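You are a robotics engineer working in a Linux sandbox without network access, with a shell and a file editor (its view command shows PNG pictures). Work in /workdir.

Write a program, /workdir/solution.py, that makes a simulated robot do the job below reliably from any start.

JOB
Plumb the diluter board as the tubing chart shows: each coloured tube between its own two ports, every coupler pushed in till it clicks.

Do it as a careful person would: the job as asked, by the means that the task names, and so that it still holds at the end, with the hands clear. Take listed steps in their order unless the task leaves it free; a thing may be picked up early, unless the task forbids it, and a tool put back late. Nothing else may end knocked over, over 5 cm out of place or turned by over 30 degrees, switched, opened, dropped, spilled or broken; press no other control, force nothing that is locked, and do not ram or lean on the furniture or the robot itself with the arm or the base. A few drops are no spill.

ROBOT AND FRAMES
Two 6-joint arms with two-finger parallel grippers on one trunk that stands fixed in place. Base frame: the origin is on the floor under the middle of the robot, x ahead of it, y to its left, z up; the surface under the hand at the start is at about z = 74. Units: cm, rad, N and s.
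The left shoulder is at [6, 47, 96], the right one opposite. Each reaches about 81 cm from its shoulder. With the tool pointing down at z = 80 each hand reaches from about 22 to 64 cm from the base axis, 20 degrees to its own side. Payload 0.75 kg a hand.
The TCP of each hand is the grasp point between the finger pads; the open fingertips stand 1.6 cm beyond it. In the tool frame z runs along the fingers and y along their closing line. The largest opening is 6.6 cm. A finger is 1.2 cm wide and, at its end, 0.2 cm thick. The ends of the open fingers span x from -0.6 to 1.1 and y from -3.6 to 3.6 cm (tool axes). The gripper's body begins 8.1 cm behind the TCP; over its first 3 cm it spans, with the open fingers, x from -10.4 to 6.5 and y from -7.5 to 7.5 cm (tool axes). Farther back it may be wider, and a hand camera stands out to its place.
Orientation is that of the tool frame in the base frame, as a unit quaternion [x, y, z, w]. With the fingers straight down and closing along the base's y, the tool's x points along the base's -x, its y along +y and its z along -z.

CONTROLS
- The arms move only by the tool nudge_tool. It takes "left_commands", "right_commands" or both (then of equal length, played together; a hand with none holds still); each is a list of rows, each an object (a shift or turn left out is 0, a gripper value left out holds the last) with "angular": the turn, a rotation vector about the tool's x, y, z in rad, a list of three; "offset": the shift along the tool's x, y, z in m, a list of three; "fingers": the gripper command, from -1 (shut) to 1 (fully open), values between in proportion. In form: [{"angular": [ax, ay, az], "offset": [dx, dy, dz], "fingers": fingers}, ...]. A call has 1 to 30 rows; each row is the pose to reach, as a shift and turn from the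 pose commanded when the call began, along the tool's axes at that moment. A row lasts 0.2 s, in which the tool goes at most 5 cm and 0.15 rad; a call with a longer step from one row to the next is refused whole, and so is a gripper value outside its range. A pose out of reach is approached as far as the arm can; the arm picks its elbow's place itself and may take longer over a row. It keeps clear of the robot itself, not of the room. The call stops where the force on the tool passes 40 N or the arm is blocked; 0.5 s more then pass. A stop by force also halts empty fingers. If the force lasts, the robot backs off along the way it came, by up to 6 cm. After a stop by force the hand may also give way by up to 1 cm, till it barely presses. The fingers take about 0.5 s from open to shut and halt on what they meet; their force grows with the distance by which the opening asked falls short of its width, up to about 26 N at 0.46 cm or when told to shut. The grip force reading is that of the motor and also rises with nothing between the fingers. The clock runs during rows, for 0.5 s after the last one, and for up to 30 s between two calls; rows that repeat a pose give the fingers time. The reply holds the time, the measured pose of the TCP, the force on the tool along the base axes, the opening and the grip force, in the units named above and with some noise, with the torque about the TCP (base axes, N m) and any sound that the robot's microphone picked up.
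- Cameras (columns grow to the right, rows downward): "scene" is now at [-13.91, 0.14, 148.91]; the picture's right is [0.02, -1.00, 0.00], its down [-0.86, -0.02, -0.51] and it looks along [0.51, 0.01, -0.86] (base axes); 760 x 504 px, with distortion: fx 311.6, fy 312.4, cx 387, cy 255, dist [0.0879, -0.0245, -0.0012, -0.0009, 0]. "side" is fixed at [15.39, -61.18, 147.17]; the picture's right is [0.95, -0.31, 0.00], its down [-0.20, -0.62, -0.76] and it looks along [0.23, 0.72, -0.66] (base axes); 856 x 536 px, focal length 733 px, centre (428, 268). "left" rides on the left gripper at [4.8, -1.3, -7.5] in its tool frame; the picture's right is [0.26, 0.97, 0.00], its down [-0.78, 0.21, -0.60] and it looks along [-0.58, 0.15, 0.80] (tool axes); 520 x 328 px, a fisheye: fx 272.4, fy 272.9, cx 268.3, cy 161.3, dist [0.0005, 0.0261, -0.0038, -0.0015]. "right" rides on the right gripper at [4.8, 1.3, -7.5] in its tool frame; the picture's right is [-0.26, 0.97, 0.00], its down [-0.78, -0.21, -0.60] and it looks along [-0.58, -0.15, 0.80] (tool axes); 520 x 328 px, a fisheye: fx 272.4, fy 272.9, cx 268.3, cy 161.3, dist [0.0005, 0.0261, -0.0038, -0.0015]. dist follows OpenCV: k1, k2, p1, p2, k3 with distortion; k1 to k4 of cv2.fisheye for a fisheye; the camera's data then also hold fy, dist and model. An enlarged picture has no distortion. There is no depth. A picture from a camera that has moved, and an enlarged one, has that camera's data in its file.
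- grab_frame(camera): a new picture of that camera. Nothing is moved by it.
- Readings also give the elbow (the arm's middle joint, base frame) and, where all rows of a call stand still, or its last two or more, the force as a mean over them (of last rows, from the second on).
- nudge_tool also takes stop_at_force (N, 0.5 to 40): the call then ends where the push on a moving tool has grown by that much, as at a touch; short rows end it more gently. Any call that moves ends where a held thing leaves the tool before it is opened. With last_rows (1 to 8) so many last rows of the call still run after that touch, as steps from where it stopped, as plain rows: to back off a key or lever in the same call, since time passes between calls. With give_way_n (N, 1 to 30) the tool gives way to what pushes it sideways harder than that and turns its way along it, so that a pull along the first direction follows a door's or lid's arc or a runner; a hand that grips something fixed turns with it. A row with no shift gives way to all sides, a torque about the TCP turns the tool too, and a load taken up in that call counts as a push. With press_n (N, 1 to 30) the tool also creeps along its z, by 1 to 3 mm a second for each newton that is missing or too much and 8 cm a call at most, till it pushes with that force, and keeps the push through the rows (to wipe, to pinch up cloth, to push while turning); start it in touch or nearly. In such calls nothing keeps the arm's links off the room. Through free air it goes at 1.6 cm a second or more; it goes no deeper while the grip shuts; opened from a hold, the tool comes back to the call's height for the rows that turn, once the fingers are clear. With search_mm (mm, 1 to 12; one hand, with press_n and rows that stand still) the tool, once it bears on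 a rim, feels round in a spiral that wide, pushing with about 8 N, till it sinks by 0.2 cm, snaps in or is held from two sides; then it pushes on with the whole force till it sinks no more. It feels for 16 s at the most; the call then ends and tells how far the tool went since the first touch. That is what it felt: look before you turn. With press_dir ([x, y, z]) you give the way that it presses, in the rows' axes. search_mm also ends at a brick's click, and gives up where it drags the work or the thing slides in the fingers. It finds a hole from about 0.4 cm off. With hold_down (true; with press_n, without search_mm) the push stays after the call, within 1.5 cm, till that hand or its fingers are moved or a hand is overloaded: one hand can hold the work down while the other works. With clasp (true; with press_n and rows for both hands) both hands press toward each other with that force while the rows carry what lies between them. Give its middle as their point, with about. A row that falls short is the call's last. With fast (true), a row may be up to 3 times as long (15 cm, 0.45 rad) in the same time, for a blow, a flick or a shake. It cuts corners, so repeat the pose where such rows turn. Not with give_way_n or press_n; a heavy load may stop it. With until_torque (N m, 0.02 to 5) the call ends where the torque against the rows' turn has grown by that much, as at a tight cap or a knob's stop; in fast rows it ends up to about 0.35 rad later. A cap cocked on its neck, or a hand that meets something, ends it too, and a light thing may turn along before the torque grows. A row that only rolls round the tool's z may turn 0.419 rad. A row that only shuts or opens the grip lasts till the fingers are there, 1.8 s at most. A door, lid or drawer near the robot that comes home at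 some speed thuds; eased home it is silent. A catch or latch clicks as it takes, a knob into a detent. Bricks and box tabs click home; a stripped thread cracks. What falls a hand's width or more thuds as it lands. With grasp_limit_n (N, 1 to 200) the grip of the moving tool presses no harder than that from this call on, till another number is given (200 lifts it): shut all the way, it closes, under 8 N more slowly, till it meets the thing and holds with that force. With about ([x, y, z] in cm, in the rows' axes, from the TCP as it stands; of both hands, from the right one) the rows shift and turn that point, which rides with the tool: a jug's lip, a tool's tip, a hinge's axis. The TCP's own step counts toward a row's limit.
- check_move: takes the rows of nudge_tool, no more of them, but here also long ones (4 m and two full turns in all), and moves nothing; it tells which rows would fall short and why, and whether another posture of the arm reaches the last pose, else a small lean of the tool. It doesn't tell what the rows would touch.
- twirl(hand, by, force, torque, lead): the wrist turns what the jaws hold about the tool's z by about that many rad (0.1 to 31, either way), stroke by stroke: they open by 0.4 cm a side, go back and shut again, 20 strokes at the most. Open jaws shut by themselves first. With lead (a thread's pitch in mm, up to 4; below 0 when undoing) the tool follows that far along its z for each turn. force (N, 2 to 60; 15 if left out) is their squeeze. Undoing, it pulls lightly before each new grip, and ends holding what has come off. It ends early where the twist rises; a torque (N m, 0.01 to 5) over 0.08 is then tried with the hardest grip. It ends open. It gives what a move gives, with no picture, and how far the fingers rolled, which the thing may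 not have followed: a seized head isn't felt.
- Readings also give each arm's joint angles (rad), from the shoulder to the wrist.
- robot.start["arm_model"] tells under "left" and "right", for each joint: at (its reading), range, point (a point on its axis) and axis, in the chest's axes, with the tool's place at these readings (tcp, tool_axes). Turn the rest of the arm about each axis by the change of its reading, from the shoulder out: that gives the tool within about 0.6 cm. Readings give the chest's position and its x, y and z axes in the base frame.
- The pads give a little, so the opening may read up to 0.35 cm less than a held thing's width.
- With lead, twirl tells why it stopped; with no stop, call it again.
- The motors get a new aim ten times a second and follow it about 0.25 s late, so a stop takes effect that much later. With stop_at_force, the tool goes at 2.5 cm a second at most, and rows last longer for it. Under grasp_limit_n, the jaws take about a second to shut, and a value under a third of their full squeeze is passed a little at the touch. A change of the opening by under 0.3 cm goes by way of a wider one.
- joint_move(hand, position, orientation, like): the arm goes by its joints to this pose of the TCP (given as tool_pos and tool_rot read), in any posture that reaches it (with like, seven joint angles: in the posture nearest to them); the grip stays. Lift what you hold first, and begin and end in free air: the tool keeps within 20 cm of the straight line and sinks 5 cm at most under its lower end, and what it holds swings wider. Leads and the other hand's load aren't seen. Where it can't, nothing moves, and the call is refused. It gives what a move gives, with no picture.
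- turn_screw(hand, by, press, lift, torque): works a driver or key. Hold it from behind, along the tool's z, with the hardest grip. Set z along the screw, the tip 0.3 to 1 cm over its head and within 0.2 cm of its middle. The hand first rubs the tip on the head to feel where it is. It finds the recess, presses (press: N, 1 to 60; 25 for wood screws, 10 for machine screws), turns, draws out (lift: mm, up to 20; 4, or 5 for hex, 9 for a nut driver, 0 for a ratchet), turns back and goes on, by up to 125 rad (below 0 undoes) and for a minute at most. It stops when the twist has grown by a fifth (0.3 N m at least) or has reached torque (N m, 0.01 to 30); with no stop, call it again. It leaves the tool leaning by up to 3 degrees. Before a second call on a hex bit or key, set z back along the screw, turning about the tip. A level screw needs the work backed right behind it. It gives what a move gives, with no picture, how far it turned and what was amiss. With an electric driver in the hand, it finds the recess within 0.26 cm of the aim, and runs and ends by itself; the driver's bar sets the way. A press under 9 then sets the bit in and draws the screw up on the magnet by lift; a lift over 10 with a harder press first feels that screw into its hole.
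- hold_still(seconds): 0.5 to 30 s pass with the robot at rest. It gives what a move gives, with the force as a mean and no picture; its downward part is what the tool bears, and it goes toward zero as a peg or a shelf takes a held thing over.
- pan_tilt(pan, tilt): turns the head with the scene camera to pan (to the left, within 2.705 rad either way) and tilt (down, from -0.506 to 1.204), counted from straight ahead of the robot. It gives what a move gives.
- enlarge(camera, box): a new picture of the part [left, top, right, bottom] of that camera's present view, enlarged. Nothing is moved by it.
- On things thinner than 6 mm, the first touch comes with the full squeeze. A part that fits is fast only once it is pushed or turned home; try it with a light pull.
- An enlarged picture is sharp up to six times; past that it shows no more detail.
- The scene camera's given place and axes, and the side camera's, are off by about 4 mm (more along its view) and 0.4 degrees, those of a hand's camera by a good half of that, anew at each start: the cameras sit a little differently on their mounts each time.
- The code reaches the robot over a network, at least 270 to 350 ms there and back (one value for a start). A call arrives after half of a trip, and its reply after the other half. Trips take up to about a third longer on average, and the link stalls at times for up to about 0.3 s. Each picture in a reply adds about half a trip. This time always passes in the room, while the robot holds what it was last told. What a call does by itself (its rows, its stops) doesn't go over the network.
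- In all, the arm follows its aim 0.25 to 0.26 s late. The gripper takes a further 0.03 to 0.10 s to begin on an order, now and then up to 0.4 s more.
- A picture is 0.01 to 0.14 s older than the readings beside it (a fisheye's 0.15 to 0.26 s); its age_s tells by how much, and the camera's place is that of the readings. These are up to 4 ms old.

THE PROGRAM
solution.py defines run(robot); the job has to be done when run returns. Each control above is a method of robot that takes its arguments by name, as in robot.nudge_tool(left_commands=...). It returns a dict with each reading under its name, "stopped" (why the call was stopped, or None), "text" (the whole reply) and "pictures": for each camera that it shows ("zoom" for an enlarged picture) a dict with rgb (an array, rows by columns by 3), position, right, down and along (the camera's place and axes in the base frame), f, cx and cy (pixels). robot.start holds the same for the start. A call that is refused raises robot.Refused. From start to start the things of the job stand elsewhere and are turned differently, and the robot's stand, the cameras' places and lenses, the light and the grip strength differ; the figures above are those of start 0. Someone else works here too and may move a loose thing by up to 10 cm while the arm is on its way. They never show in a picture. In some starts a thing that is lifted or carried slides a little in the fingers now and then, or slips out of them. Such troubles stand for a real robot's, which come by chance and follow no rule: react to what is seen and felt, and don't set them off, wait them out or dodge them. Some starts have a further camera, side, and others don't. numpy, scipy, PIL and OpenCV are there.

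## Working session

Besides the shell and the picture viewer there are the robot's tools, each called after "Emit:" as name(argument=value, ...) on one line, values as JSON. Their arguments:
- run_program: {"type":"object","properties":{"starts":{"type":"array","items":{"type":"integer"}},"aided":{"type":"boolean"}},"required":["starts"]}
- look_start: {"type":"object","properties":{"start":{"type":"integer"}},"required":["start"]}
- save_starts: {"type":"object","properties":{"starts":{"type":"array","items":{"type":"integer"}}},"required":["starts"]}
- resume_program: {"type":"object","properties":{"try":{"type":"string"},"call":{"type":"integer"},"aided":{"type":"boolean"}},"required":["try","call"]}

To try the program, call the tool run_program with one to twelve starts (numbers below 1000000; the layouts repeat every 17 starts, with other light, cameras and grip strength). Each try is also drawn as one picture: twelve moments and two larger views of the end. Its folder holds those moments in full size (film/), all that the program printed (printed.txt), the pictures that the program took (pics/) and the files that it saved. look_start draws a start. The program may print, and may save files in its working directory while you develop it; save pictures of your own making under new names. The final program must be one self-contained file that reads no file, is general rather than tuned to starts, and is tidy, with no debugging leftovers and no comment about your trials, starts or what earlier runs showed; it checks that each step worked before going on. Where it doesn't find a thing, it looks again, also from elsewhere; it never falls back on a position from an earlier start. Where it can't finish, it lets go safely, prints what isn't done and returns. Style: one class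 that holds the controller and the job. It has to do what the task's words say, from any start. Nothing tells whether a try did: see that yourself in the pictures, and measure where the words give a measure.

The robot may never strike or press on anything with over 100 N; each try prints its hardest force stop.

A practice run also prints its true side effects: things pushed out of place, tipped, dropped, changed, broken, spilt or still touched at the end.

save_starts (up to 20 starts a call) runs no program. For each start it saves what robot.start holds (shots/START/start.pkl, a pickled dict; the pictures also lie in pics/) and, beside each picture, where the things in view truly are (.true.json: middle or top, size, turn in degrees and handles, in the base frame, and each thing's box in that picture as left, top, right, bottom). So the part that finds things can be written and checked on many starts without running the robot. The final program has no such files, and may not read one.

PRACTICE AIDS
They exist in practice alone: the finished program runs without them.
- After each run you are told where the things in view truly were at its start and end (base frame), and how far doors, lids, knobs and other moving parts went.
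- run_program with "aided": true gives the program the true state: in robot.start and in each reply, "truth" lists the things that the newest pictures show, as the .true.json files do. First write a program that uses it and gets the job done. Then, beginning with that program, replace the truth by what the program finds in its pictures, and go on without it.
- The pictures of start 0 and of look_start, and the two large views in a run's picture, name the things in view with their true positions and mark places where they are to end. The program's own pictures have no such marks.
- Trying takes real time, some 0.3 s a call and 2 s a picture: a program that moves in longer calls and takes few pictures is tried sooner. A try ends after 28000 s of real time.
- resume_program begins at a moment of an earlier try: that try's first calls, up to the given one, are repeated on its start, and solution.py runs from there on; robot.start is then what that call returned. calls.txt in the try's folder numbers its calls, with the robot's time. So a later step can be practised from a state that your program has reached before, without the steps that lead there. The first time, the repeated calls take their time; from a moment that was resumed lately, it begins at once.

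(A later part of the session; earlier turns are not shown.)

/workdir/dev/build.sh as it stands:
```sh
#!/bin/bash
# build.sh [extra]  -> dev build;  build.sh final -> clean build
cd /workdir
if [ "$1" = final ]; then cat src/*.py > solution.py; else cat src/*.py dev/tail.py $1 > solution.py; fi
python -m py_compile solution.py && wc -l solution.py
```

```bash
cd /workdir && cat src/a_geom.py src/c_plan.py
```

```text
"""Plumb the diluter board as its tubing chart shows.

Lengths are in cm and angles in rad. A pose is a 4 x 4 matrix in the base frame. A coupler is
a pair (centre, axis), its axis pointing from the tube to the steel stem.
"""
import contextlib
import functools
import itertools

import cv2
import numpy as np
from scipy.optimize import linear_sum_assignment
from scipy.spatial import cKDTree
from scipy.spatial.distance import cdist
from scipy.spatial.transform import Rotation

UP = np.array([0.0, 0.0, 1.0])
SIDE = {"left": 1, "right": -1}
TABLE_Z = 74.0

# The board, in its own frame (x away from the robot, y to the left, z as in the base frame).
PORTS = {
    "splitter A": (3.2, 19.0), "splitter B": (-3.2, 19.0),
    "filter in": (4.8, 6.0), "filter out": (4.8, -6.0),
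    "capillary in": (-4.4, 12.0), "capillary out": (-4.4, 2.5),
    "valve in": (-4.4, -4.0), "valve out": (-4.4, -12.0),
    "mixer A": (3.2, -19.0), "mixer B": (-3.2, -19.0),
}
PORT_XY = np.array(list(PORTS.values()))
PLATE_X, PLATE_Y, PLATE_Z, PORT_Z = 8.5, 22.5, 75.1, 78.1
RING_RADIUS, RING_HEIGHT, HOLE_RIM = 0.84, 0.04, 0.41

# The chart, in its own frame (the origin under the middle of its lower edge, x to its back).
CHART_Y, CHART_HEIGHT, CHART_LEAN = 21.0, 26.5, 0.35
CHART_FOOT = np.array([(-24.0, 11.35), (24.0, 11.35)])      # its lower corners, as if drawn on it


# ---------------------------------------------------------------- geometry

def unit(vector):
    vector = np.asarray(vector, float)
    return vector / np.maximum(np.linalg.norm(vector, axis=-1, keepdims=True), 1e-12)


def distance(a, b):
    return float(np.linalg.norm(np.subtract(a, b)))


def angle_between(a, b):
    return float(np.arccos(np.clip(unit(a) @ unit(b), -1, 1)))


def level(heading):
    return np.array([np.cos(heading), np.sin(heading), 0.0])


def heading_of(vector):
    return float(np.arctan2(vector[1], vector[0]))


def wrapped(angle):
    return (angle + np.pi) % (2 * np.pi) - np.pi


def turn(rotvec):
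    return cv2.Rodrigues(np.asarray(rotvec, float))[0]


def rotvec_of(pose):
    return Rotation.from_matrix(pose[:3, :3]).as_rotvec()


def axes(z, x):
    """The rotation with this z axis whose x axis is nearest to x."""
    z = unit(z)
    x = unit(x - z * np.dot(x, z))
    return np.column_stack([x, np.cross(z, x), z])


def pose_of(position, rotation):
    pose = np.eye(4)
    pose[:3, :3], pose[:3, 3] = rotation, position
    return pose


def shifted(pose, shift):
    return pose_of(pose[:3, 3] + shift, pose[:3, :3])


def inverse(pose):
    return pose_of(-pose[:3, :3].T @ pose[:3, 3], pose[:3, :3].T)


def carry(pose, points):
    return np.asarray(points, float) @ pose[:3, :3].T + pose[:3, 3]


def run_of(curves):
    """The lengths of lines through these points."""
    return np.linalg.norm(np.diff(curves, axis=-2), axis=-1).sum(axis=-1)


def straight(start, end, stride=3.0, swing=0.1):
    """Evenly spaced poses from start (left out) to end."""
    shift, spin = end[:3, 3] - start[:3, 3], rotvec_of(inverse(start) @ end)
    count = int(max(np.linalg.norm(shift) / stride, np.linalg.norm(spin) / swing)) + 1
    return [pose_of(start[:3, 3] + shift * part, start[:3, :3] @ turn(spin * part))
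            for part in np.arange(1, count + 1) / count]


# ---------------------------------------------------------------- the arms

UPPER_ARM, FOREARM, HAND = np.hypot(30, 6), 30.0, 20.0
ELBOW_OFFSET = np.arctan2(6, 30)
FLANGE = np.array([[0.0, 0, 1], [0, 1, 0], [-1, 0, 0]])
JOINTS_LOW = np.array([-2.9, -1.7, 0.15, -2.85, 0.25, -2.9])
JOINTS_HIGH = np.array([2.9, 1.17, 2.95, 2.85, 2.1, 2.9])
STIFFNESS = np.array([8e3, 21e3, 16e3, 13e3, 17e3, 2e3])        # N cm per rad
PLAY = np.array([0.002, 0.013, 0.006, 0.006, 0.004, 0.002])     # each joint's lag from friction
MOST_TRIM = np.array([0.015, 0.012, 0.015, 0.02, 0.015, 0.03])


def shoulder(hand):
    return np.array([6.0, 47.0 * SIDE[hand], 96.0])


def tool_at(hand, joints):
    """Forward kinematics."""
    sign = -SIDE[hand]
    swivel = turn([0, 0, sign * joints[0]])
    elbow = shoulder(hand) + swivel @ turn([0, joints[1] + ELBOW_OFFSET, 0]) @ UP * UPPER_ARM
    forearm = swivel @ turn([0, joints[1] + joints[2] - np.pi / 2, 0])
    flange = (forearm @ turn([sign * joints[3], 0, 0]) @ turn([0, joints[4], 0])
              @ turn([sign * joints[5], 0, 0]))
    return pose_of(elbow + forearm[:, 0] * FOREARM + flange[:, 0] * HAND, flange @ FLANGE)


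def joints_for(hand, pose):
    """Inverse kinematics, elbow up and wrist unflipped; beyond reach the arm is stretched."""
    sign = -SIDE[hand]
    wrist = pose[:3, 3] - pose[:3, 2] * HAND - shoulder(hand)
    span = np.linalg.norm(wrist)
    swivel, rise = heading_of(wrist), np.arcsin(wrist[2] / span)
    difference = UPPER_ARM ** 2 - FOREARM ** 2
    upper = rise + np.arccos(np.clip((span ** 2 + difference) / (2 * UPPER_ARM * span), -1, 1))
    fore = np.arccos(np.clip((span ** 2 - difference) / (2 * FOREARM * span), -1, 1)) - rise
    lift = np.pi / 2 - upper - ELBOW_OFFSET
    rest = (turn([0, 0, swivel]) @ turn([0, fore, 0])).T @ pose[:3, :3] @ FLANGE.T
    return np.array([sign * swivel, lift, fore + np.pi / 2 - lift,
                     sign * np.arctan2(rest[1, 0], -rest[2, 0]),
                     np.arccos(np.clip(rest[0, 0], -1, 1)),
                     sign * np.arctan2(rest[0, 1], rest[0, 2])])


def sag(hand, joints):
    """How far each joint gives under the arm's weight."""
    reach = distance(tool_at(hand, joints)[:2, 3], shoulder(hand)[:2])
    return np.array([0, 0.00047 * (reach - 9), 0.0063, 0, 0, 0])


def yielding(hand, joints, point, forces):
    """How far the soft joints must be led to make a point of the tool bear with these forces."""
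    levers = [carry(tool_at(hand, joints + nudge), point) - carry(tool_at(hand, joints), point)
              for nudge in np.eye(6) * 1e-4]
    return np.asarray(forces) @ np.transpose(levers) * 1e4 / STIFFNESS


# ---------------------------------------------------------------- cameras

def camera_pose(picture):
    left, _, right = np.linalg.svd(
        np.column_stack([picture["right"], picture["down"], picture["along"]]))
    return pose_of(picture["position"], left @ right)


def project(picture, points):
    """Pixels of base-frame points, as the picture would show them without distortion."""
    local = carry(picture["view"], points)
    depth = np.maximum(local[..., 2:], 0.1)
    return local[..., :2] / depth * picture["f"] + [picture["cx"], picture["cy"]]


def sight(picture, pixels):
    """Unit directions, in the base frame, in which the camera sees these pixels."""
    flat = (np.asarray(pixels, float) - [picture["cx"], picture["cy"]]) / picture["f"]
    local = np.concatenate([flat, np.ones_like(flat[..., :1])], axis=-1)
    return unit(local @ picture["view"][:3, :3])


def at_height(picture, pixels, z):
    rays = sight(picture, pixels)
    return picture["eye"] + rays * (z - picture["eye"][2]) / rays[..., 2:]


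def sample(image, pixels):
    return cv2.remap(image, pixels.astype(np.float32), None, cv2.INTER_LINEAR,
                     borderMode=cv2.BORDER_REPLICATE)


# ---------------------------------------------------------------- shapes and ways

GRIP_ANGLE = np.radians(52)     # between the fingers and a coupler that is to be plugged in
FINGER_CORNER = np.array([0.55, 0.0, 1.6])
NECK = 3.4                      # from a coupler's centre to where its tube can be gripped instead
HELD_WIDTH, PICK_OPENING, WIDE_OPENING = 1.3, 2.7, 5.0
SEATED_Z, HOVER_Z = 78.85, 82.8
STANDOFF = 0.65                 # of a tube's length: how far a loose end stands from an upright one
LONGEST_TUBE = 45.0
DECK_X, DECK_Z = 17.7, 84.1     # the arms keep out of what is behind and below this edge
TABLE_TOP = (-31, 11), (-42, 27.5)      # in the board's frame
OVERHANG = (-33, 11), (-42, 38)         # where a coloured end may hang; black is lost on the floor
BACK_AREA = (10, 22), (-22, 29)         # behind the board, clear of the things on its right

# The board's parts, as (x from, x to, y from, y to, top).
BOARD_PARTS = np.array(
    [(-PLATE_X, PLATE_X, -PLATE_Y, PLATE_Y, PLATE_Z), (-5.5, 5.2, 17.3, 20.7, PORT_Z),
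     (-5.5, 5.2, -20.7, -17.3, PORT_Z), (3.2, 6.4, -4.6, 4.6, 78.4),
     (-5.4, -3.4, -12.0, 12.0, 77.3), (-5.3, -3.5, -8.9, -7.1, 79.2),
     (-0.5, 0.5, 20.7, 23.0, 77.2), (-0.5, 0.5, -23.0, -20.7, 77.2)]
    + [(x - 2.0, x + 1.4, y - 1.5, y + 1.5, PORT_Z) for x, y in PORT_XY if abs(y) < 15])
KNOB = (-4.4, -8.0)


def box_points(low, high, spacing=1.5):
    """Points all over the surface of a box."""
    lines = [np.linspace(a, b, int(np.ceil((b - a) / spacing)) + 1) for a, b in zip(low, high)]
    points = np.stack(np.meshgrid(*lines), axis=-1).reshape(-1, 3)
    return points[((points == low) | (points == high)).any(axis=1)]


@functools.cache
def gripper_points(opening):
    """The surface of a gripper, its cameras and its wrist, in the tool frame."""
    grid = np.meshgrid([0, 0.5, 1, 1.6, 2.4, 3.4, 4.5, 5.6, 6.8, 8], [-1, 0, 1], [0, 1])
    fingers = [finger_points(opening, sign, *grid).reshape(-1, 3) for sign in (1, -1)]
    return np.concatenate(fingers + [
        box_points((-3.5, -7.5, -10.4), (2.6, 7.5, -8.0)),
        box_points((3.0, -2.4, -11.0), (6.3, 2.4, -7.0)),
        box_points((-11.2, -2.2, -13.8), (-5.0, 2.2, -9.6), 2.1),
        box_points((-3.5, -3.5, -23.0), (3.5, 3.5, -11.0), 2.4)])


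@functools.cache
def gripper_tree(opening):
    return cKDTree(gripper_points(opening))


def solid_gaps(points, parts):
    """How far points in the board's frame are from the table, its far right and these parts."""
    x, y, z = np.moveaxis(points, -1, 0)
    far_right = np.maximum(11.5 + CHART_LEAN * (z - TABLE_Z) - x, y - BACK_AREA[1][0])
    gaps = np.minimum(z - TABLE_Z, far_right)
    low = z < parts[:, 4].max() + 2
    x, y, z = x[low, None], y[low, None], z[low, None]
    beyond = np.stack([np.maximum(parts[:, 0] - x, x - parts[:, 1]),
                       np.maximum(parts[:, 2] - y, y - parts[:, 3]), z - parts[:, 4]])
    outside = np.linalg.norm(np.maximum(beyond, 0), axis=0) + np.minimum(beyond.max(axis=0), 0)
    gaps[low] = np.minimum(gaps[low], outside.min(axis=1))
    return gaps


def chart_gaps(points):
    """How far points in the chart's frame are from it."""
    x, y, z = np.moveaxis(points, -1, 0)
    return np.maximum(CHART_LEAN * (z - TABLE_Z) - x, np.abs(y) - CHART_Y)


def arch(first, second, length):
    """Points along a tube whose couplers' centres are this far apart when it lies straight."""
    part = np.linspace(0, 1, 25)[:, None]
    (start, leave), (end, arrive) = [(centre - TIP * axis, -axis)
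                                     for centre, axis in (first, second)]
    for handle in np.arange(1.0, length):
        curve = ((1 - part) ** 3 * start + 3 * (1 - part) ** 2 * part * (start + handle * leave)
                 + 3 * (1 - part) * part ** 2 * (end + handle * arrive) + part ** 3 * end)
        if run_of(curve) > length - 2 * TIP:
            break
    return curve


def grasp_pose(centre, axis, inward, angle, aside):
    """The tool's pose on a coupler, the fingers coming in along inward, at angle to its axis.

    The coupler lies aside from the middle between the fingers. Their ends stay well behind the
    barrel's front, which has to reach the port."""
    rotation = axes(np.cos(angle) * axis + np.sin(angle) * inward, axis)
    standing = ramp(abs(axis[2]), 0.2, 0.6)
    lowest = (max(np.cos(angle), 0) * 2 * FINGER_CORNER[0]
              + 1.2 * abs(rotation[2, 1]) * (1 - standing))
    depth = 0.57 - lowest + 0.25 * standing
    corner = centre - 0.15 * axis + depth * inward - aside * rotation[:, 1]
    return pose_of(corner - rotation @ FINGER_CORNER, rotation)


def neck_of(held):
    """How far behind the usual place the fingers have this coupler."""
    return float((held[0] - FINGER_CORNER) @ held[1]) - 0.15


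def by_its_arch(plan):
    return neck_of(plan["held"]) > NECK + 0.5


def backed_off(grasp, back):
    """The pose from which the fingers slide onto a coupler."""
    return shifted(grasp, back * unit(UP - 2 * grasp[:3, 2]))


def posed(held, centre, axis, inward):
    """The tool's pose that has the held coupler at this place, the fingers coming along inward."""
    rotation = axes(axis, inward) @ axes(held[1], UP).T
    return pose_of(centre - rotation @ held[0], rotation)


def straightened(curve, index):
    """The coupler at the curve's end, were the tube straight from this point on, and how far."""
    axis = unit(curve[index + 1] - curve[index - 1])
    neck = run_of(curve[index:]) + TIP
    return (curve[index] + neck * axis, axis), neck


def moved(pose, coupler):
    return carry(pose, coupler[0]), pose[:3, :3] @ coupler[1]


def standing_at(place, port):
    """A loose coupler that stands on its tip at this place, its tube arching over from the port."""
    axis = 0.6 * unit((place - port) * [1, 1, 0]) - 0.8 * UP
    return np.array([*place[:2], TABLE_Z + resting_height(axis)]), axis


def along_line(stops, count):
    """Evenly spaced points on the line through these stops."""
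    run = np.concatenate([[0], np.cumsum(np.linalg.norm(np.diff(stops, axis=0), axis=1) + 1e-6)])
    marks = np.linspace(0, run[-1], count)
    return np.column_stack([np.interp(marks, run, column) for column in np.transpose(stops)])


def swing_onto(direction, goal):
    """The least turn, as a rotation vector, that takes one direction onto another."""
    return unit(np.cross(direction, goal)) * angle_between(direction, goal)


def tilt_and_yaw(start, end):
    """The turn from one pose to another, as a tilt (a level rotation vector) and then a yaw."""
    rotation = end[:3, :3] @ start[:3, :3].T
    tilt = swing_onto(rotation[2], UP)
    return tilt, heading_of(rotation @ turn(tilt)[0])


def carrying(start, point, stops, tilt, yaw, timing):
    """Tool poses that take a point of the tool by the stops, while it tilts and yaws.

    timing gives the shares of the way at which tilting, then yawing, begin and end."""
    stops = np.array([carry(start, point), *stops])
    rate = np.linalg.norm(tilt) / (timing[1] - timing[0]) + abs(yaw) / (timing[3] - timing[2])
    count = int(max(run_of(stops) / 2, rate / 0.09)) + 2
    path = []
    for share, place in zip(np.linspace(0, 1, count), along_line(stops, count)):
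        rotation = (turn(UP * yaw * ramp(share, *timing[2:]))
                    @ turn(tilt * ramp(share, *timing[:2])) @ start[:3, :3])
        path.append(pose_of(place - rotation @ point, rotation))
    return path[1:]


def trailed(loose, stops, length, standoff):
    """Where a tube's loose end comes to rest when the other goes by the stops.

    standoff is the share of the tube's length that the ends are then apart at the most."""
    loose = loose[:2]
    for share, held in zip(np.linspace(0, 1, 40), along_line(stops, 40)[:, :2]):
        reach = length * (1 - (1 - standoff) * ramp(share, 0, 0.5))
        loose = held + unit(loose - held) * np.clip(distance(loose, held), 0.85 * reach, reach)
    return np.array([*loose, TABLE_Z + BARREL])
```

```bash
cd /workdir && cat src/b_vision.py
```

```text
# ---------------------------------------------------------------- looking

HUES = {"blue": 220, "green": 139, "red": 2, "yellow": 47}
COLOURS = (*HUES, "black")


def ramp(values, zero, one):
    return np.clip((values - zero) / (one - zero), 0, 1)


def grey_cast(rgb):
    """The colour that this camera gives to grey things, which are bluer than board and chart."""
    pixels = cv2.blur(rgb.astype(np.float32), (5, 5))[::4, ::4].reshape(-1, 3)
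    pixels = pixels[(pixels.min(axis=1) > 35) & (pixels.max(axis=1) < 245)]
    tints = pixels / pixels.mean(axis=1, keepdims=True)
    blueness = tints[:, 2] - tints[:, 0]
    return np.median(tints[blueness >= np.median(blueness)], axis=0)


def develop(shot, place, cast=None):
    """An enlarged picture, taken from this place, with its colour cast taken out."""
    cast = grey_cast(shot["rgb"]) if cast is None else cast
    rgb = cv2.GaussianBlur((shot["rgb"] / cast / 255).astype(np.float32), (0, 0), 0.7)
    value = rgb.max(axis=2)
    return {"rgb": rgb, "hsv": cv2.cvtColor(rgb, cv2.COLOR_RGB2HSV), "cast": cast,
            "shade": np.log(value + 0.03) + 0.6 * (value - rgb.min(axis=2)) / (value + 0.1),
            "eye": place[:3, 3], "view": inverse(place),
            "f": shot["f"], "cx": shot["cx"], "cy": shot["cy"]}


def disc(radius):
    return cv2.getStructuringElement(cv2.MORPH_ELLIPSE, (2 * int(radius) + 1,) * 2)


def likeness(picture, colour, depth):
    """For each pixel, from 0 to 1, how much it looks like a tube of this colour at this depth."""
    hue, saturation, value = cv2.split(picture["hsv"])
    if colour in HUES:
        off_hue = np.abs((hue - HUES[colour] + 180) % 360 - 180)
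        slack = 10 if colour == "yellow" else 24
        return ramp(off_hue, slack, slack / 2) * ramp(saturation, 0.3, 0.5)
    scale = picture["f"] / depth
    around = cv2.morphologyEx(cv2.medianBlur(value, 5), cv2.MORPH_CLOSE,
                              np.ones((2 * int(2.2 * scale) + 1,) * 2, np.uint8))
    dark = ramp(value / (around + 0.01), 0.6, np.interp(scale, (15, 25), (0.42, 0.28)))
    dark = cv2.morphologyEx(dark, cv2.MORPH_CLOSE, disc(4))
    return dark * ramp(saturation * value / (around + 0.01), 0.25, 0.12)


def cover(picture, bodies):
    """A mask of what these convex bodies, each a set of points, hide in the picture."""
    mask = np.zeros(picture["shade"].shape, np.uint8)
    for points in bodies:
        pixels = np.clip(project(picture, points), -9999, 9999).astype(np.int32)
        cv2.fillConvexPoly(mask, cv2.convexHull(pixels), 1)
    return mask.astype(np.float32)


def scattered(spread, count):
    return np.random.default_rng(0).uniform(-1, 1, (int(count), len(spread))) * spread


def climb(score, trials, step, rounds=10):
    """The best parameters, and their score, found by scattering ever closer round the best."""
    random = np.random.default_rng(0)
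    for _ in range(rounds):
        best = trials[np.argsort(-score(trials))[:8]]
        scatter = random.normal(size=(len(best), 40, len(step))) * step
        trials = np.concatenate([best, (best[:, None] + scatter).reshape(-1, len(step))])
        step = step * 0.8
    scores = score(trials)
    return trials[scores.argmax()], float(scores.max())


def fit_edges(picture, outline, start, spread, reach, hidden=None):
    """Lay a model's outline on the picture's edges, keeping within spread of start.

    outline(parameters) gives points and their outward directions. Returns the parameters and
    the share of the points in view that ended on an edge."""
    spread = np.asarray(spread, float)
    parameters = np.array(start, float)
    height, width = picture["shade"].shape
    for window in np.geomspace(max(reach, 2.5), 2.5, 6):
        points, outward = outline(parameters)
        pixels = project(picture, points)
        normals = unit(project(picture, points + 0.01 * outward) - pixels)
        steps = np.arange(-np.ceil(window) - 1, np.ceil(window) + 1.1, 0.25)
        across = pixels[:, None] + steps[:, None] * normals[:, None]
        sideways = normals[:, None, ::-1] * [1, -1]
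        profile = sum(sample(picture["rgb"], across + side * sideways) for side in (-1.5, 0, 1.5))
        slope = np.linalg.norm(profile[:, 8:] - profile[:, :-8], axis=2)
        slope /= profile.mean(axis=(1, 2))[:, None] + 0.15
        steps = steps[4:-4]
        peak = (slope * np.exp(-0.5 * (steps / window) ** 2)).argmax(axis=1)
        strength = slope[np.arange(len(peak)), peak]
        crest = np.maximum(slope - 0.6 * strength[:, None], 0)
        crest *= np.abs(steps - steps[peak][:, None]) < 2
        misses = (crest * steps).sum(axis=1) / (crest.sum(axis=1) + 1e-9)
        seen = ((pixels > 2) & (pixels < [width - 3, height - 3])).all(axis=1)
        if hidden is not None:
            seen &= sample(hidden, pixels[None])[0] < 0.5
        trust = seen * ramp(strength, 0.06, 0.3)
        gradient = np.column_stack([
            ((project(picture, outline(parameters + nudge)[0]) - pixels) * normals).sum(axis=1)
            for nudge in np.diag(spread * 1e-3)]) * 1e3
        change = np.zeros(len(spread))
        for scale in (window, window / 2, window / 4):
            weights = 2 * trust / (1 + ((misses - gradient @ change) / scale) ** 2) ** 2
            change = np.linalg.solve(
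                gradient.T * weights @ gradient + np.eye(len(spread)),
                gradient.T @ (weights * misses) - (parameters - start) / spread)
        parameters = parameters + change * spread
    on_edge = (np.abs(misses - gradient @ change) < 1.2) & (trust > 0.2)
    return parameters, on_edge.sum() / max(seen.sum(), 0.4 * len(seen))


# A coupler's profile, as (place along its axis, radius).
BARREL, STEM, TUBE, TIP = 0.74, 0.32, 0.27, 2.1
FRONT_RIM = np.array([(0.62, BARREL), (0.7, 0.66)])
REAR_RIM = np.array([(-1.7, BARREL), (-TIP, 0.49)])
TIP_RIM = np.array([(1.8, STEM), (TIP, 0.17)])


def silhouette(eye, centres, axis, stem=False):
    """Points on the outlines of couplers seen from eye, and the outward direction at each."""
    to_eye = eye - centres
    along = (to_eye * axis).sum(axis=-1, keepdims=True)
    away = np.maximum(np.linalg.norm(to_eye - along * axis, axis=-1, keepdims=True), 1.5)
    sideways = np.cross(axis, to_eye) / away
    lengthways = axis * np.linalg.norm(to_eye, axis=-1, keepdims=True) / away
    sides = [(place, BARREL) for place in np.linspace(-1.6, 0.55, 12)]
    ends = [(FRONT_RIM, 1, (0.4, 0.46, 0.52, 0.58)), (REAR_RIM, -1, (0.37, 0.44))]
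    if stem:
        sides += [(place, STEM) for place in np.linspace(1.1, 1.7, 4)]
        ends += [(FRONT_RIM, 1, (0.05, 0.15, 0.25, 0.63)), (TIP_RIM, 1, (0.03, 0.09))]
    points, outward = [], []
    for place, radius in sides:
        for sign in (1, -1):
            points.append(centres + place * axis
                          + sign * sideways * radius / np.sqrt(1 - (radius / away) ** 2))
            outward.append(sign * sideways)
    for rim, end, offsets in ends:
        for offset in offsets:
            bulge = np.sqrt(rim[:, 1] ** 2 - offset ** 2) * np.sign(end * (rim[:, 0] - along))
            places = along + (rim[:, 0] - along) * away / (away - bulge)
            place = end * (end * places).max(axis=-1, keepdims=True)
            for sign in (1, -1):
                points.append(centres + place * axis + sign * offset * sideways)
                outward.append(end * lengthways)
    return np.stack(points, axis=-2), np.stack(outward, axis=-2)


def coupler_scores(picture, like, centres, axis, gap, hidden=None):
    """How well couplers at these places match the likeness image: 1 at best, 0 for no match."""
    def look(points):
        pixels = project(picture, points)
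        seen = 1 if hidden is None else 1 - sample(hidden, pixels)
        return sample(like, pixels) * seen + 0.3 * (1 - seen)

    points, outward = silhouette(picture["eye"], centres, axis)
    contrast = look(points - gap * outward) - look(points + gap * outward)
    spine = look(centres[:, None] + np.array([-3.0, -2.5, -1.5, -0.7, 0.1, 1.7])[:, None]
                 * axis[:, None])
    return 0.7 * contrast.mean(axis=1) + spine @ [0.075, 0.075, 0.05, 0.05, 0.05, -0.15]


def edge_scores(picture, centres, axis, gap, hidden):
    """How much the picture changes across the outlines of couplers at these places, up to 1."""
    points, outward = silhouette(picture["eye"], centres, axis, stem=True)
    inside, outside = (sample(picture["rgb"], project(picture, points + side * outward))
                       for side in (-gap, gap))
    change = np.linalg.norm(inside - outside, axis=-1) / ((inside + outside).mean(axis=-1) + 0.1)
    seen = 1 - sample(hidden, project(picture, points))
    return (np.tanh(4 * change) * seen + 0.5 * (1 - seen)).mean(axis=1)


def fit_coupler(picture, colour, centre, axis, reach, lean, hidden, pinch=None):
    """Find a coupler within reach (cm) and lean (rad) of a guess in a close picture.

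    pinch is the closing line of the fingers if they hold it. Returns its centre and axis, how
    well its colour matches and how much of its outline lies on edges, both from 0 to 1.
    Colour leads the search; where that fits badly, as beside a shadow, edges lead a wider one."""
    depth = distance(centre, picture["eye"])
    like = likeness(picture, colour, depth)
    sideways = np.cross(axis, centre - picture["eye"]) if pinch is None else pinch
    shifts = axes(sideways, centre - picture["eye"])
    tilts = axes(axis, sideways)[:, :2]
    spread = np.array([min(reach, 2.0), reach, reach, lean, lean])
    step, slack = np.array([0.4, 0.15, 0.15, 0.08, 0.1]), np.array([0.6, 0.2, 0.2, 0.1, 0.15])
    if pinch is not None:
        spread[2:4] = step[2:4] = slack[2:4] = 0.03, 0.015

    def placed(parameters):
        return (centre + parameters[..., :3] @ shifts.T,
                unit(axis + parameters[..., 3:] @ tilts.T))

    def score(gap, edges):
        return lambda trials: (
            coupler_scores(picture, like, *placed(trials), max(gap, 0.1), hidden)
            + (edges and edges * edge_scores(picture, *placed(trials), gap, hidden))
            - 0.02 * ((trials / spread) ** 2).sum(axis=1))

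    def outline(parameters):
        return silhouette(picture["eye"], *placed(parameters), stem=True)

    def refined(start, slack, bonus=0.0):
        fine, on_edge = fit_edges(picture, outline, start, slack,
                                  0.06 * picture["f"] / depth, hidden)
        return on_edge + bonus, on_edge, fine

    def polished(guesses):
        near = np.concatenate([guess + scattered(step * 1.5, 1500) for guess in guesses])
        rough, _ = climb(score(0.07, 2), near, step / 2, 8)
        rough, _ = climb(score(0.035, 3), rough[None], step / 4, 6)
        found = placed(rough)[1]
        oddness = (ramp(found[2], 0.15, 0.6) + angle_between(found, axis) / 3) * (pinch is None)
        return [refined(rough + [0, 0, 0, 0, tilt], slack, -0.3 * (abs(tilt) + oddness))
                for tilt in (0, 0.1, -0.1)]

    fits = [] if pinch is None else [refined(np.zeros(5), slack * [1, 1, 1, 1, 0.3], 0.12)]
    if not fits or fits[0][1] < 0.85:
        rough, _ = climb(score(0.25, 0), scattered(spread, 400 + 1500 * reach ** 2), step, 6)
        fits += polished([rough, 0 * rough])
        for tilt in (-1.4, -0.55, 0, 0.55, 1.4) if lean > 0.5 else ():
            trials = [*rough[:4], tilt] + scattered(step * [4, 4, 4, 3, 0], 900)
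            fits += polished([climb(score(0.25, 0), trials, step * [1, 1, 1, 1, 0], 3)[0]])
        if lean > 0.5 and pinch is None and max(fit[1] for fit in fits) < 0.8:
            for swing, tilt in itertools.product((-1.2, 0, 1.2), (-0.6, 0, 0.6)):
                trials = [0, *rough[1:3], swing, tilt] + scattered([3, 1.5, 1.5, 0.4, 0.3], 6000)
                fits += polished([climb(score(0.12, 3), trials, step, 4)[0]])
    _, on_edge, fine = max(fits, key=lambda fit: fit[0])
    match = coupler_scores(picture, like, *placed(fine[None]), 0.12, hidden)[0]
    return *placed(fine), match, on_edge


def fit_tube(picture, colour, centre, axis, reach, hidden):
    """Find a stretch of tube within reach of a guess, its width telling how far off it is.

    Returns a point of it and its direction, or None."""
    depth = distance(centre, picture["eye"])
    like = likeness(picture, colour, depth) * (1 - hidden)
    ray = unit(centre - picture["eye"])
    sideways = unit(np.cross(axis, ray))
    run = np.repeat(np.linspace(-1.5, 1.5, 11), 2)[:, None]
    signs = np.tile([1, -1], 11)[:, None]
    spread = np.array([max(reach, 1.5), reach, 0.7, 0.15])

    def outline(parameters, radius=TUBE):
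        away, aside, slant, bend = np.moveaxis(parameters, -1, 0)[..., None, None]
        spine = centre + away * ray + run * axis + (aside + (slant + bend * run) * run) * sideways
        outward = signs * unit(np.cross(axis + (slant + 2 * bend * run) * sideways,
                                        spine - picture["eye"]))
        return spine + radius * outward, outward

    def score(trials):
        inside, outside = (sample(like, project(picture, outline(trials, TUBE + gap)[0]))
                           for gap in (-0.08, 0.08))
        return (inside - outside).mean(axis=1) - 0.05 * ((trials / spread) ** 2).sum(axis=1)

    rough, match = climb(score, scattered(spread, 4000 * reach), np.array([0.6, 0.1, 0.1, 0.04]))
    fine, on_edge = fit_edges(picture, outline, rough, [1.5, 0.2, 0.1, 0.04],
                              0.06 * picture["f"] / depth, hidden)
    if match < 0.4 or on_edge < 0.6:
        return None
    return centre + fine[0] * ray + fine[1] * sideways, unit(axis + fine[2] * sideways)


def fit_arch(pictures, colour, curve):
    """This guess at a tube's course, bent so as to lie on the tube in all of these pictures."""
    share = np.linspace(0, np.pi, len(curve))
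    modes = np.column_stack([np.sin(share), 0.5 * np.sin(share) * np.sin(2 * share)])
    views = []
    for picture in pictures:
        depth = distance(curve.mean(axis=0), picture["eye"])
        bare = np.uint8(likeness(picture, colour, depth) < 0.3)
        views.append((picture, cv2.distanceTransform(bare, cv2.DIST_L2, 3) * depth / picture["f"]))

    def bent(trials):
        return curve + modes @ trials.reshape(-1, 2, 3)

    def score(trials):
        curves = bent(trials)
        astray = sum(np.tanh(sample(gaps, project(picture, curves))) for picture, gaps in views)
        return (-astray.mean(axis=1) - 0.01 * (run_of(curves) - run_of(curve)) ** 2
                - 0.001 * (trials ** 2).sum(axis=1))

    return bent(climb(score, scattered([8, 8, 8, 3, 3, 3], 20000), np.ones(6), 12)[0])[0]


def coupler_cover(picture, centre, axis):
    """A mask of what this coupler hides."""
    frame = pose_of(centre, axes(axis, centre - picture["eye"]))
    return cover(picture, [carry(frame, np.concatenate([circle(radius + 0.04, 16) + place * UP
                                                        for place in places]))
                           for radius, places in ((BARREL, (-1.8, 0.7)), (STEM, (0.7, 2.0)))])


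def circle(radius, count):
    angles = np.arange(count) * 2 * np.pi / count
    return radius * np.column_stack([np.cos(angles), np.sin(angles), np.zeros(count)])


def ring_contrast(picture, centres, radius, hidden=None):
    """How much paler than a port's ring, at each of these places, a circle of this radius is."""
    pale, dark = (project(picture, centres[:, None] + circle(size, 16)) for size in (radius, 0.64))
    contrast = np.tanh(2 * (sample(picture["shade"], pale) - sample(picture["shade"], dark)))
    if hidden is None:
        return contrast.mean(axis=1)
    seen = 1 - np.maximum(sample(hidden, pale), sample(hidden, dark))
    return (contrast * seen).sum(axis=1) / np.maximum(seen.sum(axis=1), 10)


def ring_scores(picture, centres, hidden=None):
    return ring_contrast(picture, centres, RING_RADIUS + 0.18, hidden)


def fit_port(picture, centre, reach, hidden, neighbours=()):
    """Find a port within reach of a guess: (centre, normal), or None.

    A port is a dark ring on a paler block, with a bright rim round its hole. A ring that
    could as well be one of the neighbours is passed over."""
    frame = axes(centre - picture["eye"], UP)
    spread = np.array([0.7, 1, 1]) * reach
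    rim, ray = circle(1, 64), frame[:, 2]
    wall = RING_HEIGHT * (rim @ ray < 0)[:, None]

    def score(trials):
        centres = centre + trials @ frame.T
        return (ring_scores(picture, centres, hidden)
                + 0.4 * ring_contrast(picture, centres, HOLE_RIM, hidden)
                - 0.03 * ((trials / spread) ** 2).sum(axis=1))

    def outline(parameters):
        tilt = turn([*parameters[3:], 0])
        return (centre + frame @ parameters[:3] + (RING_RADIUS * rim - wall * UP) @ tilt.T,
                unit(np.cross(ray, np.cross(UP, rim) @ tilt.T)))

    trials = scattered(spread, 600 + 2500 * reach ** 2)
    for _ in range(4):
        rough, _ = climb(score, trials, np.array([0.06, 0.1, 0.5]))
        fine, on_edge = fit_edges(picture, outline, [*rough, 0, 0], [0.2, 0.2, 1.0, 0.06, 0.06],
                                  0.1 * picture["f"] / distance(centre, picture["eye"]), hidden)
        found = centre + frame @ fine[:3]
        bright_rim = ring_contrast(picture, found[None], HOLE_RIM, hidden)[0]
        dark_ring = ring_scores(picture, found[None], hidden)[0]
        leeway = min([reach + 1.5] + [distance(found[:2], other[:2]) - 1 for other in neighbours])
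        if (2 * on_edge + dark_ring + bright_rim > (2.4 if bright_rim > 0.08 or reach < 1 else 2.7)
                and distance(found[:2], centre[:2]) < leeway):
            return found, turn([*fine[3:], 0]) @ UP
        trials = trials[np.linalg.norm(trials[:, :2] - rough[:2], axis=1) > 0.4 * min(reach, 2)]
    return None


def flat_pose(parameters):
    return pose_of([parameters[0], parameters[1], 0], turn([0, 0, parameters[2]]))


def find_board(picture):
    """The board's pose, from the pattern of its ten rings, and how clearly they show."""
    cell = 0.25
    xs, ys = np.arange(25, 80, cell), np.arange(-45, 45, cell)
    grid = np.stack(np.meshgrid(xs, ys, [PORT_Z], indexing="ij"), axis=-1)[:, :, 0]
    rings = np.stack([ring_scores(picture, row) for row in grid]).astype(np.float32)

    def score(trials):
        places = (trials[:, :1] + 1j * trials[:, 1:2]
                  + np.exp(1j * trials[:, 2:]) * (PORT_XY @ [1, 1j]))
        cells = np.stack([places.imag - ys[0], places.real - xs[0]], axis=-1) / cell
        return sample(rings, cells).mean(axis=1)

    peaks = np.argwhere((rings == cv2.dilate(rings, disc(4))) & (rings > 0.25))
    peaks = peaks[np.argsort(-rings[tuple(peaks.T)])[:80]]
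    if len(peaks) < 5:
        return np.eye(4), 0.0
    trials = np.array([[*(grid[tuple(peak)][:2] - turn([0, 0, yaw])[:2, :2] @ port), yaw]
                       for peak in peaks for port in PORT_XY[4:8]
                       for yaw in np.arange(-0.6, 0.61, 0.02)])
    best, match = climb(score, trials, np.array([0.15, 0.15, 0.01]))
    return flat_pose(best), match


def finger_points(opening, sign, back, x, y):
    """Points of a finger, back from its end: x from -1 to 1 across it, y from 0 to 1 outward."""
    back, x, y = np.broadcast_arrays(back, x, y)
    thickness = (1 - y) * 0.088 * back + y * (0.17 + 0.29 * back)
    return np.stack([x * (0.55 + 0.27 * back), sign * (opening / 2 + thickness), 1.6 - back],
                    axis=-1)


def finger_cover(picture, tool, opening):
    corners = np.meshgrid([0, 6.0], [-1, 1], [0, 1])
    return cover(picture, [carry(tool, finger_points(opening, sign, *corners).reshape(-1, 3))
                           for sign in (1, -1)])


def fit_fingers(picture, tool, opening):
    """How far the fingers seem to lie from their place, in tool axes, and how sure that is."""
    back, across = np.linspace(0.15, 1.6, 10), np.linspace(-0.75, 0.75, 10)
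    points = np.concatenate([finger_points(opening, sign, *edge) for sign in (1, -1)
                             for edge in ((back, 1, 1), (back, -1, 0), (0, across, 0))])
    outward = np.repeat(unit([direction for sign in (1, -1) for direction in
                              ((1, 0.3 * sign, 0.8), (0, -sign, 0), (0, -sign, 0))]), 10, axis=0)

    def score(trials):
        outside, inside = (sample(picture["shade"], project(
            picture, carry(tool, points + gap * outward + trials[:, None]))) for gap in (0.1, -0.1))
        return np.tanh(2 * (outside - inside)).mean(axis=1)

    rough, _ = climb(score, scattered([1, 1, 1], 4000), np.full(3, 0.1))
    return fit_edges(picture, lambda shift: (carry(tool, points + shift), outward @ tool[:3, :3].T),
                     rough, np.full(3, 0.3), 0.06 * picture["f"] / 10)


def thick_spots(like, radius, count):
    """Pixels in the middle of the thickest patches of a likeness image, the thickest first."""
    mean = cv2.GaussianBlur(like, (0, 0), 0.6 * radius)
    spots = np.argwhere((mean == cv2.dilate(mean, disc(2 * radius))) & (mean > 0.35))
    kept = []
    for spot in spots[np.argsort(-mean[tuple(spots.T)])][:50 * count]:
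        if len(kept) < count and all(distance(spot[::-1], other) > 2 * radius for other in kept):
            kept.append(spot[::-1].astype(float))
    return kept


def match_dots(dots):
    """Match ten pixels to the pattern of the ports: (worst miss, port of each, homography)."""
    pattern = -PORT_XY[:, ::-1]
    scaled = [(points - points.mean(axis=0)) / points.std(axis=0) * pattern.std(axis=0)
              for points in (dots, pattern)]
    _, order = linear_sum_assignment(cdist(*scaled, "sqeuclidean"))
    mapping, _ = cv2.findHomography(dots, pattern[order])
    if mapping is None:
        return np.inf, order, mapping
    misses = cv2.perspectiveTransform(dots[None], mapping)[0] - pattern[order]
    return np.abs(misses).max(), order, mapping


def read_chart(picture, board):
    """The two ports of each colour, as the dots on the chart show, and its pose; or None.

    Lettering can look like a black dot, so the dots are those that fit the ports best."""
    hue, saturation, _ = cv2.split(cv2.blur(picture["hsv"], (5, 5)))
    field = (np.abs(hue - 42) < 14) & (saturation > 0.14) & (saturation < 0.42)
    table = [(x, y, z) for x in (-60, 9) for y in (-40, 40) for z in (TABLE_Z, 75.5)]
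    field = field * (1 - cover(picture, [carry(board, table)]))
    field = cv2.morphologyEx(field.astype(np.uint8), cv2.MORPH_OPEN, disc(2))
    contours, _ = cv2.findContours(field, cv2.RETR_EXTERNAL, cv2.CHAIN_APPROX_SIMPLE)
    if not contours:
        return None
    sheet = cv2.fillConvexPoly(np.zeros(field.shape, np.float32),
                               cv2.convexHull(max(contours, key=cv2.contourArea)), 1)
    depth = distance(carry(board, [18, 0, 87]), picture["eye"])
    pairs = [itertools.combinations(thick_spots(likeness(picture, colour, depth) * sheet,
                                                0.7 * picture["f"] / depth, count), 2)
             for colour, count in zip(COLOURS, (3, 3, 3, 3, 8))]
    fits = [match_dots(np.concatenate(dots)) for dots in itertools.product(*pairs)]
    miss, order, mapping = min(fits, key=lambda fit: fit[0], default=(np.inf, None, None))
    if miss > 0.7:
        return None
    names = np.array(list(PORTS))[order].reshape(-1, 2).tolist()
    corners = cv2.perspectiveTransform(CHART_FOOT[None], np.linalg.inv(mapping))[0]
    left, right = at_height(picture, corners, TABLE_Z)
    return (dict(zip(COLOURS, names)),
            flat_pose([*(left + right)[:2] / 2, heading_of(left - right) - np.pi / 2]))


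def floor_under(board, point):
    x, y, _ = carry(inverse(board), point)
    return PLATE_Z if abs(x) < PLATE_X - 0.3 and abs(y) < PLATE_Y - 0.3 else TABLE_Z


def resting_height(axis):
    """How high a coupler's centre is above what it lies or stands on."""
    sink = np.abs(axis[..., 2])
    return np.maximum(TIP * sink, 0.6 * sink + BARREL * np.sqrt(1 - sink ** 2))


def strand_score(like, start, toward, scale, length, swing):
    """How well a tube leaves the pixel start in about this direction, from 0 to 1.

    scale is the number of pixels to a cm."""
    def look(points):
        return sample(like, np.stack([points.real, points.imag], axis=-1))

    offsets, bends = np.meshgrid(np.linspace(-swing, swing, 21), np.linspace(-0.3, 0.3, 25))
    steps = 0.5 * scale * np.exp(1j * (heading_of(toward) + offsets.reshape(-1, 1)
                                       + bends.reshape(-1, 1) * np.arange(0, length, 0.5)))
    line = complex(*start) + np.cumsum(steps, axis=1)
    beside = (look(line + 1.6j * steps) + look(line - 1.6j * steps)) / 2
    return float((look(line) - beside).mean(axis=1).max())


def end_score(picture, like, centre, axis):
    """0 where a tube leaves this coupler's rear and none its front; less where it isn't so."""
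    rear, front = project(picture, [centre - TIP * axis, centre + 0.7 * axis])
    scale = picture["f"] / distance(centre, picture["eye"])
    return 0.3 * (strand_score(like, rear, rear - front, scale, 7, 0.7) - 1
                  - strand_score(like, front, front - rear, scale, 4, 1.2))


def resting_coupler(picture, like, board, pixel, outward_from=None):
    """The coupler that best explains a thick patch of the overview, and its score.

    It lies flat, or stands on its tip if its tube arches over from the port outward_from."""
    below = at_height(picture, pixel, 76.0)
    floor = floor_under(board, below)

    def placed(trials):
        heading, dip = trials[..., 2], np.clip(trials[..., 3], 0, 1.5)
        axis = np.stack([np.cos(heading) * np.cos(dip), np.sin(heading) * np.cos(dip),
                         -np.sin(dip)], axis=-1)
        height = floor + resting_height(axis) - 0.7 * axis[..., 2]
        return at_height(picture, pixel + trials[..., :2], height[..., None]) + 0.7 * axis, axis

    def score(trials):
        centres, axis = placed(trials)
        if outward_from is None:
            oddness = np.abs(axis[:, 2])
        else:
            usual = 0.6 * unit((centres - outward_from) * [1, 1, 0]) - 0.8 * UP
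            oddness = 0.5 * np.linalg.norm(axis - usual, axis=1)
        end_on = ramp(np.abs(axis @ sight(picture, pixel)), 0.9, 1.0)
        return coupler_scores(picture, like, centres, axis, 0.2) - 0.15 * oddness - 0.3 * end_on

    scale = picture["f"] / distance(picture["eye"], below)
    trials = np.random.default_rng(0).uniform([-0.5 * scale, -0.5 * scale, -np.pi, -0.5],
                                              [0.5 * scale, 0.5 * scale, np.pi, 1.4], (1000, 4))
    step = np.array([0.15 * scale, 0.15 * scale, 0.15, 0.15])
    best, _ = climb(score, trials, step, 5)
    fits = [climb(score, best + [[0, 0, flip, 0]], step / 2, 5) for flip in (0, np.pi)]
    return max(((placed(fit), match + end_score(picture, like, *placed(fit)))
                for fit, match in fits), key=lambda fit: fit[1])


def upright_coupler(picture, like, centre):
    """The coupler that stands in a port with its centre near this place, and its score."""
    def score(shifts):
        return (coupler_scores(picture, like, centre + shifts, np.tile(-UP, (len(shifts), 1)), 0.2)
                - 0.1 * (shifts ** 2).sum(axis=1))

    shift, match = climb(score, scattered([0.5, 0.5, 0.5], 200), np.full(3, 0.1), 3)
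    return (centre + shift, -UP), match
```

```bash
cd /workdir && dev/build.sh final && cp solution.py dev/solution_037.py && md5sum solution.py && grep -nE "open\(|pickle|truth|imwrite|np\.load|np\.save|TODO|debug|DEBUG|trial run|start [0-9]" solution.py; grep -n "print(" solution.py; python -m pyflakes solution.py 2>&1 | head
```

```text
1867 solution.py
028a9d0f2555025566da4afe4899bb46  solution.py
1845:            print("Nothing done: the board or its chart wasn't found.")
1855:                print(f"A step broke off: {trouble}")
1861:            print("Not plugged in: " + ", ".join(missing))
1863:            print("All ten couplers clicked home.")
python3.13: No module named pyflakes
```

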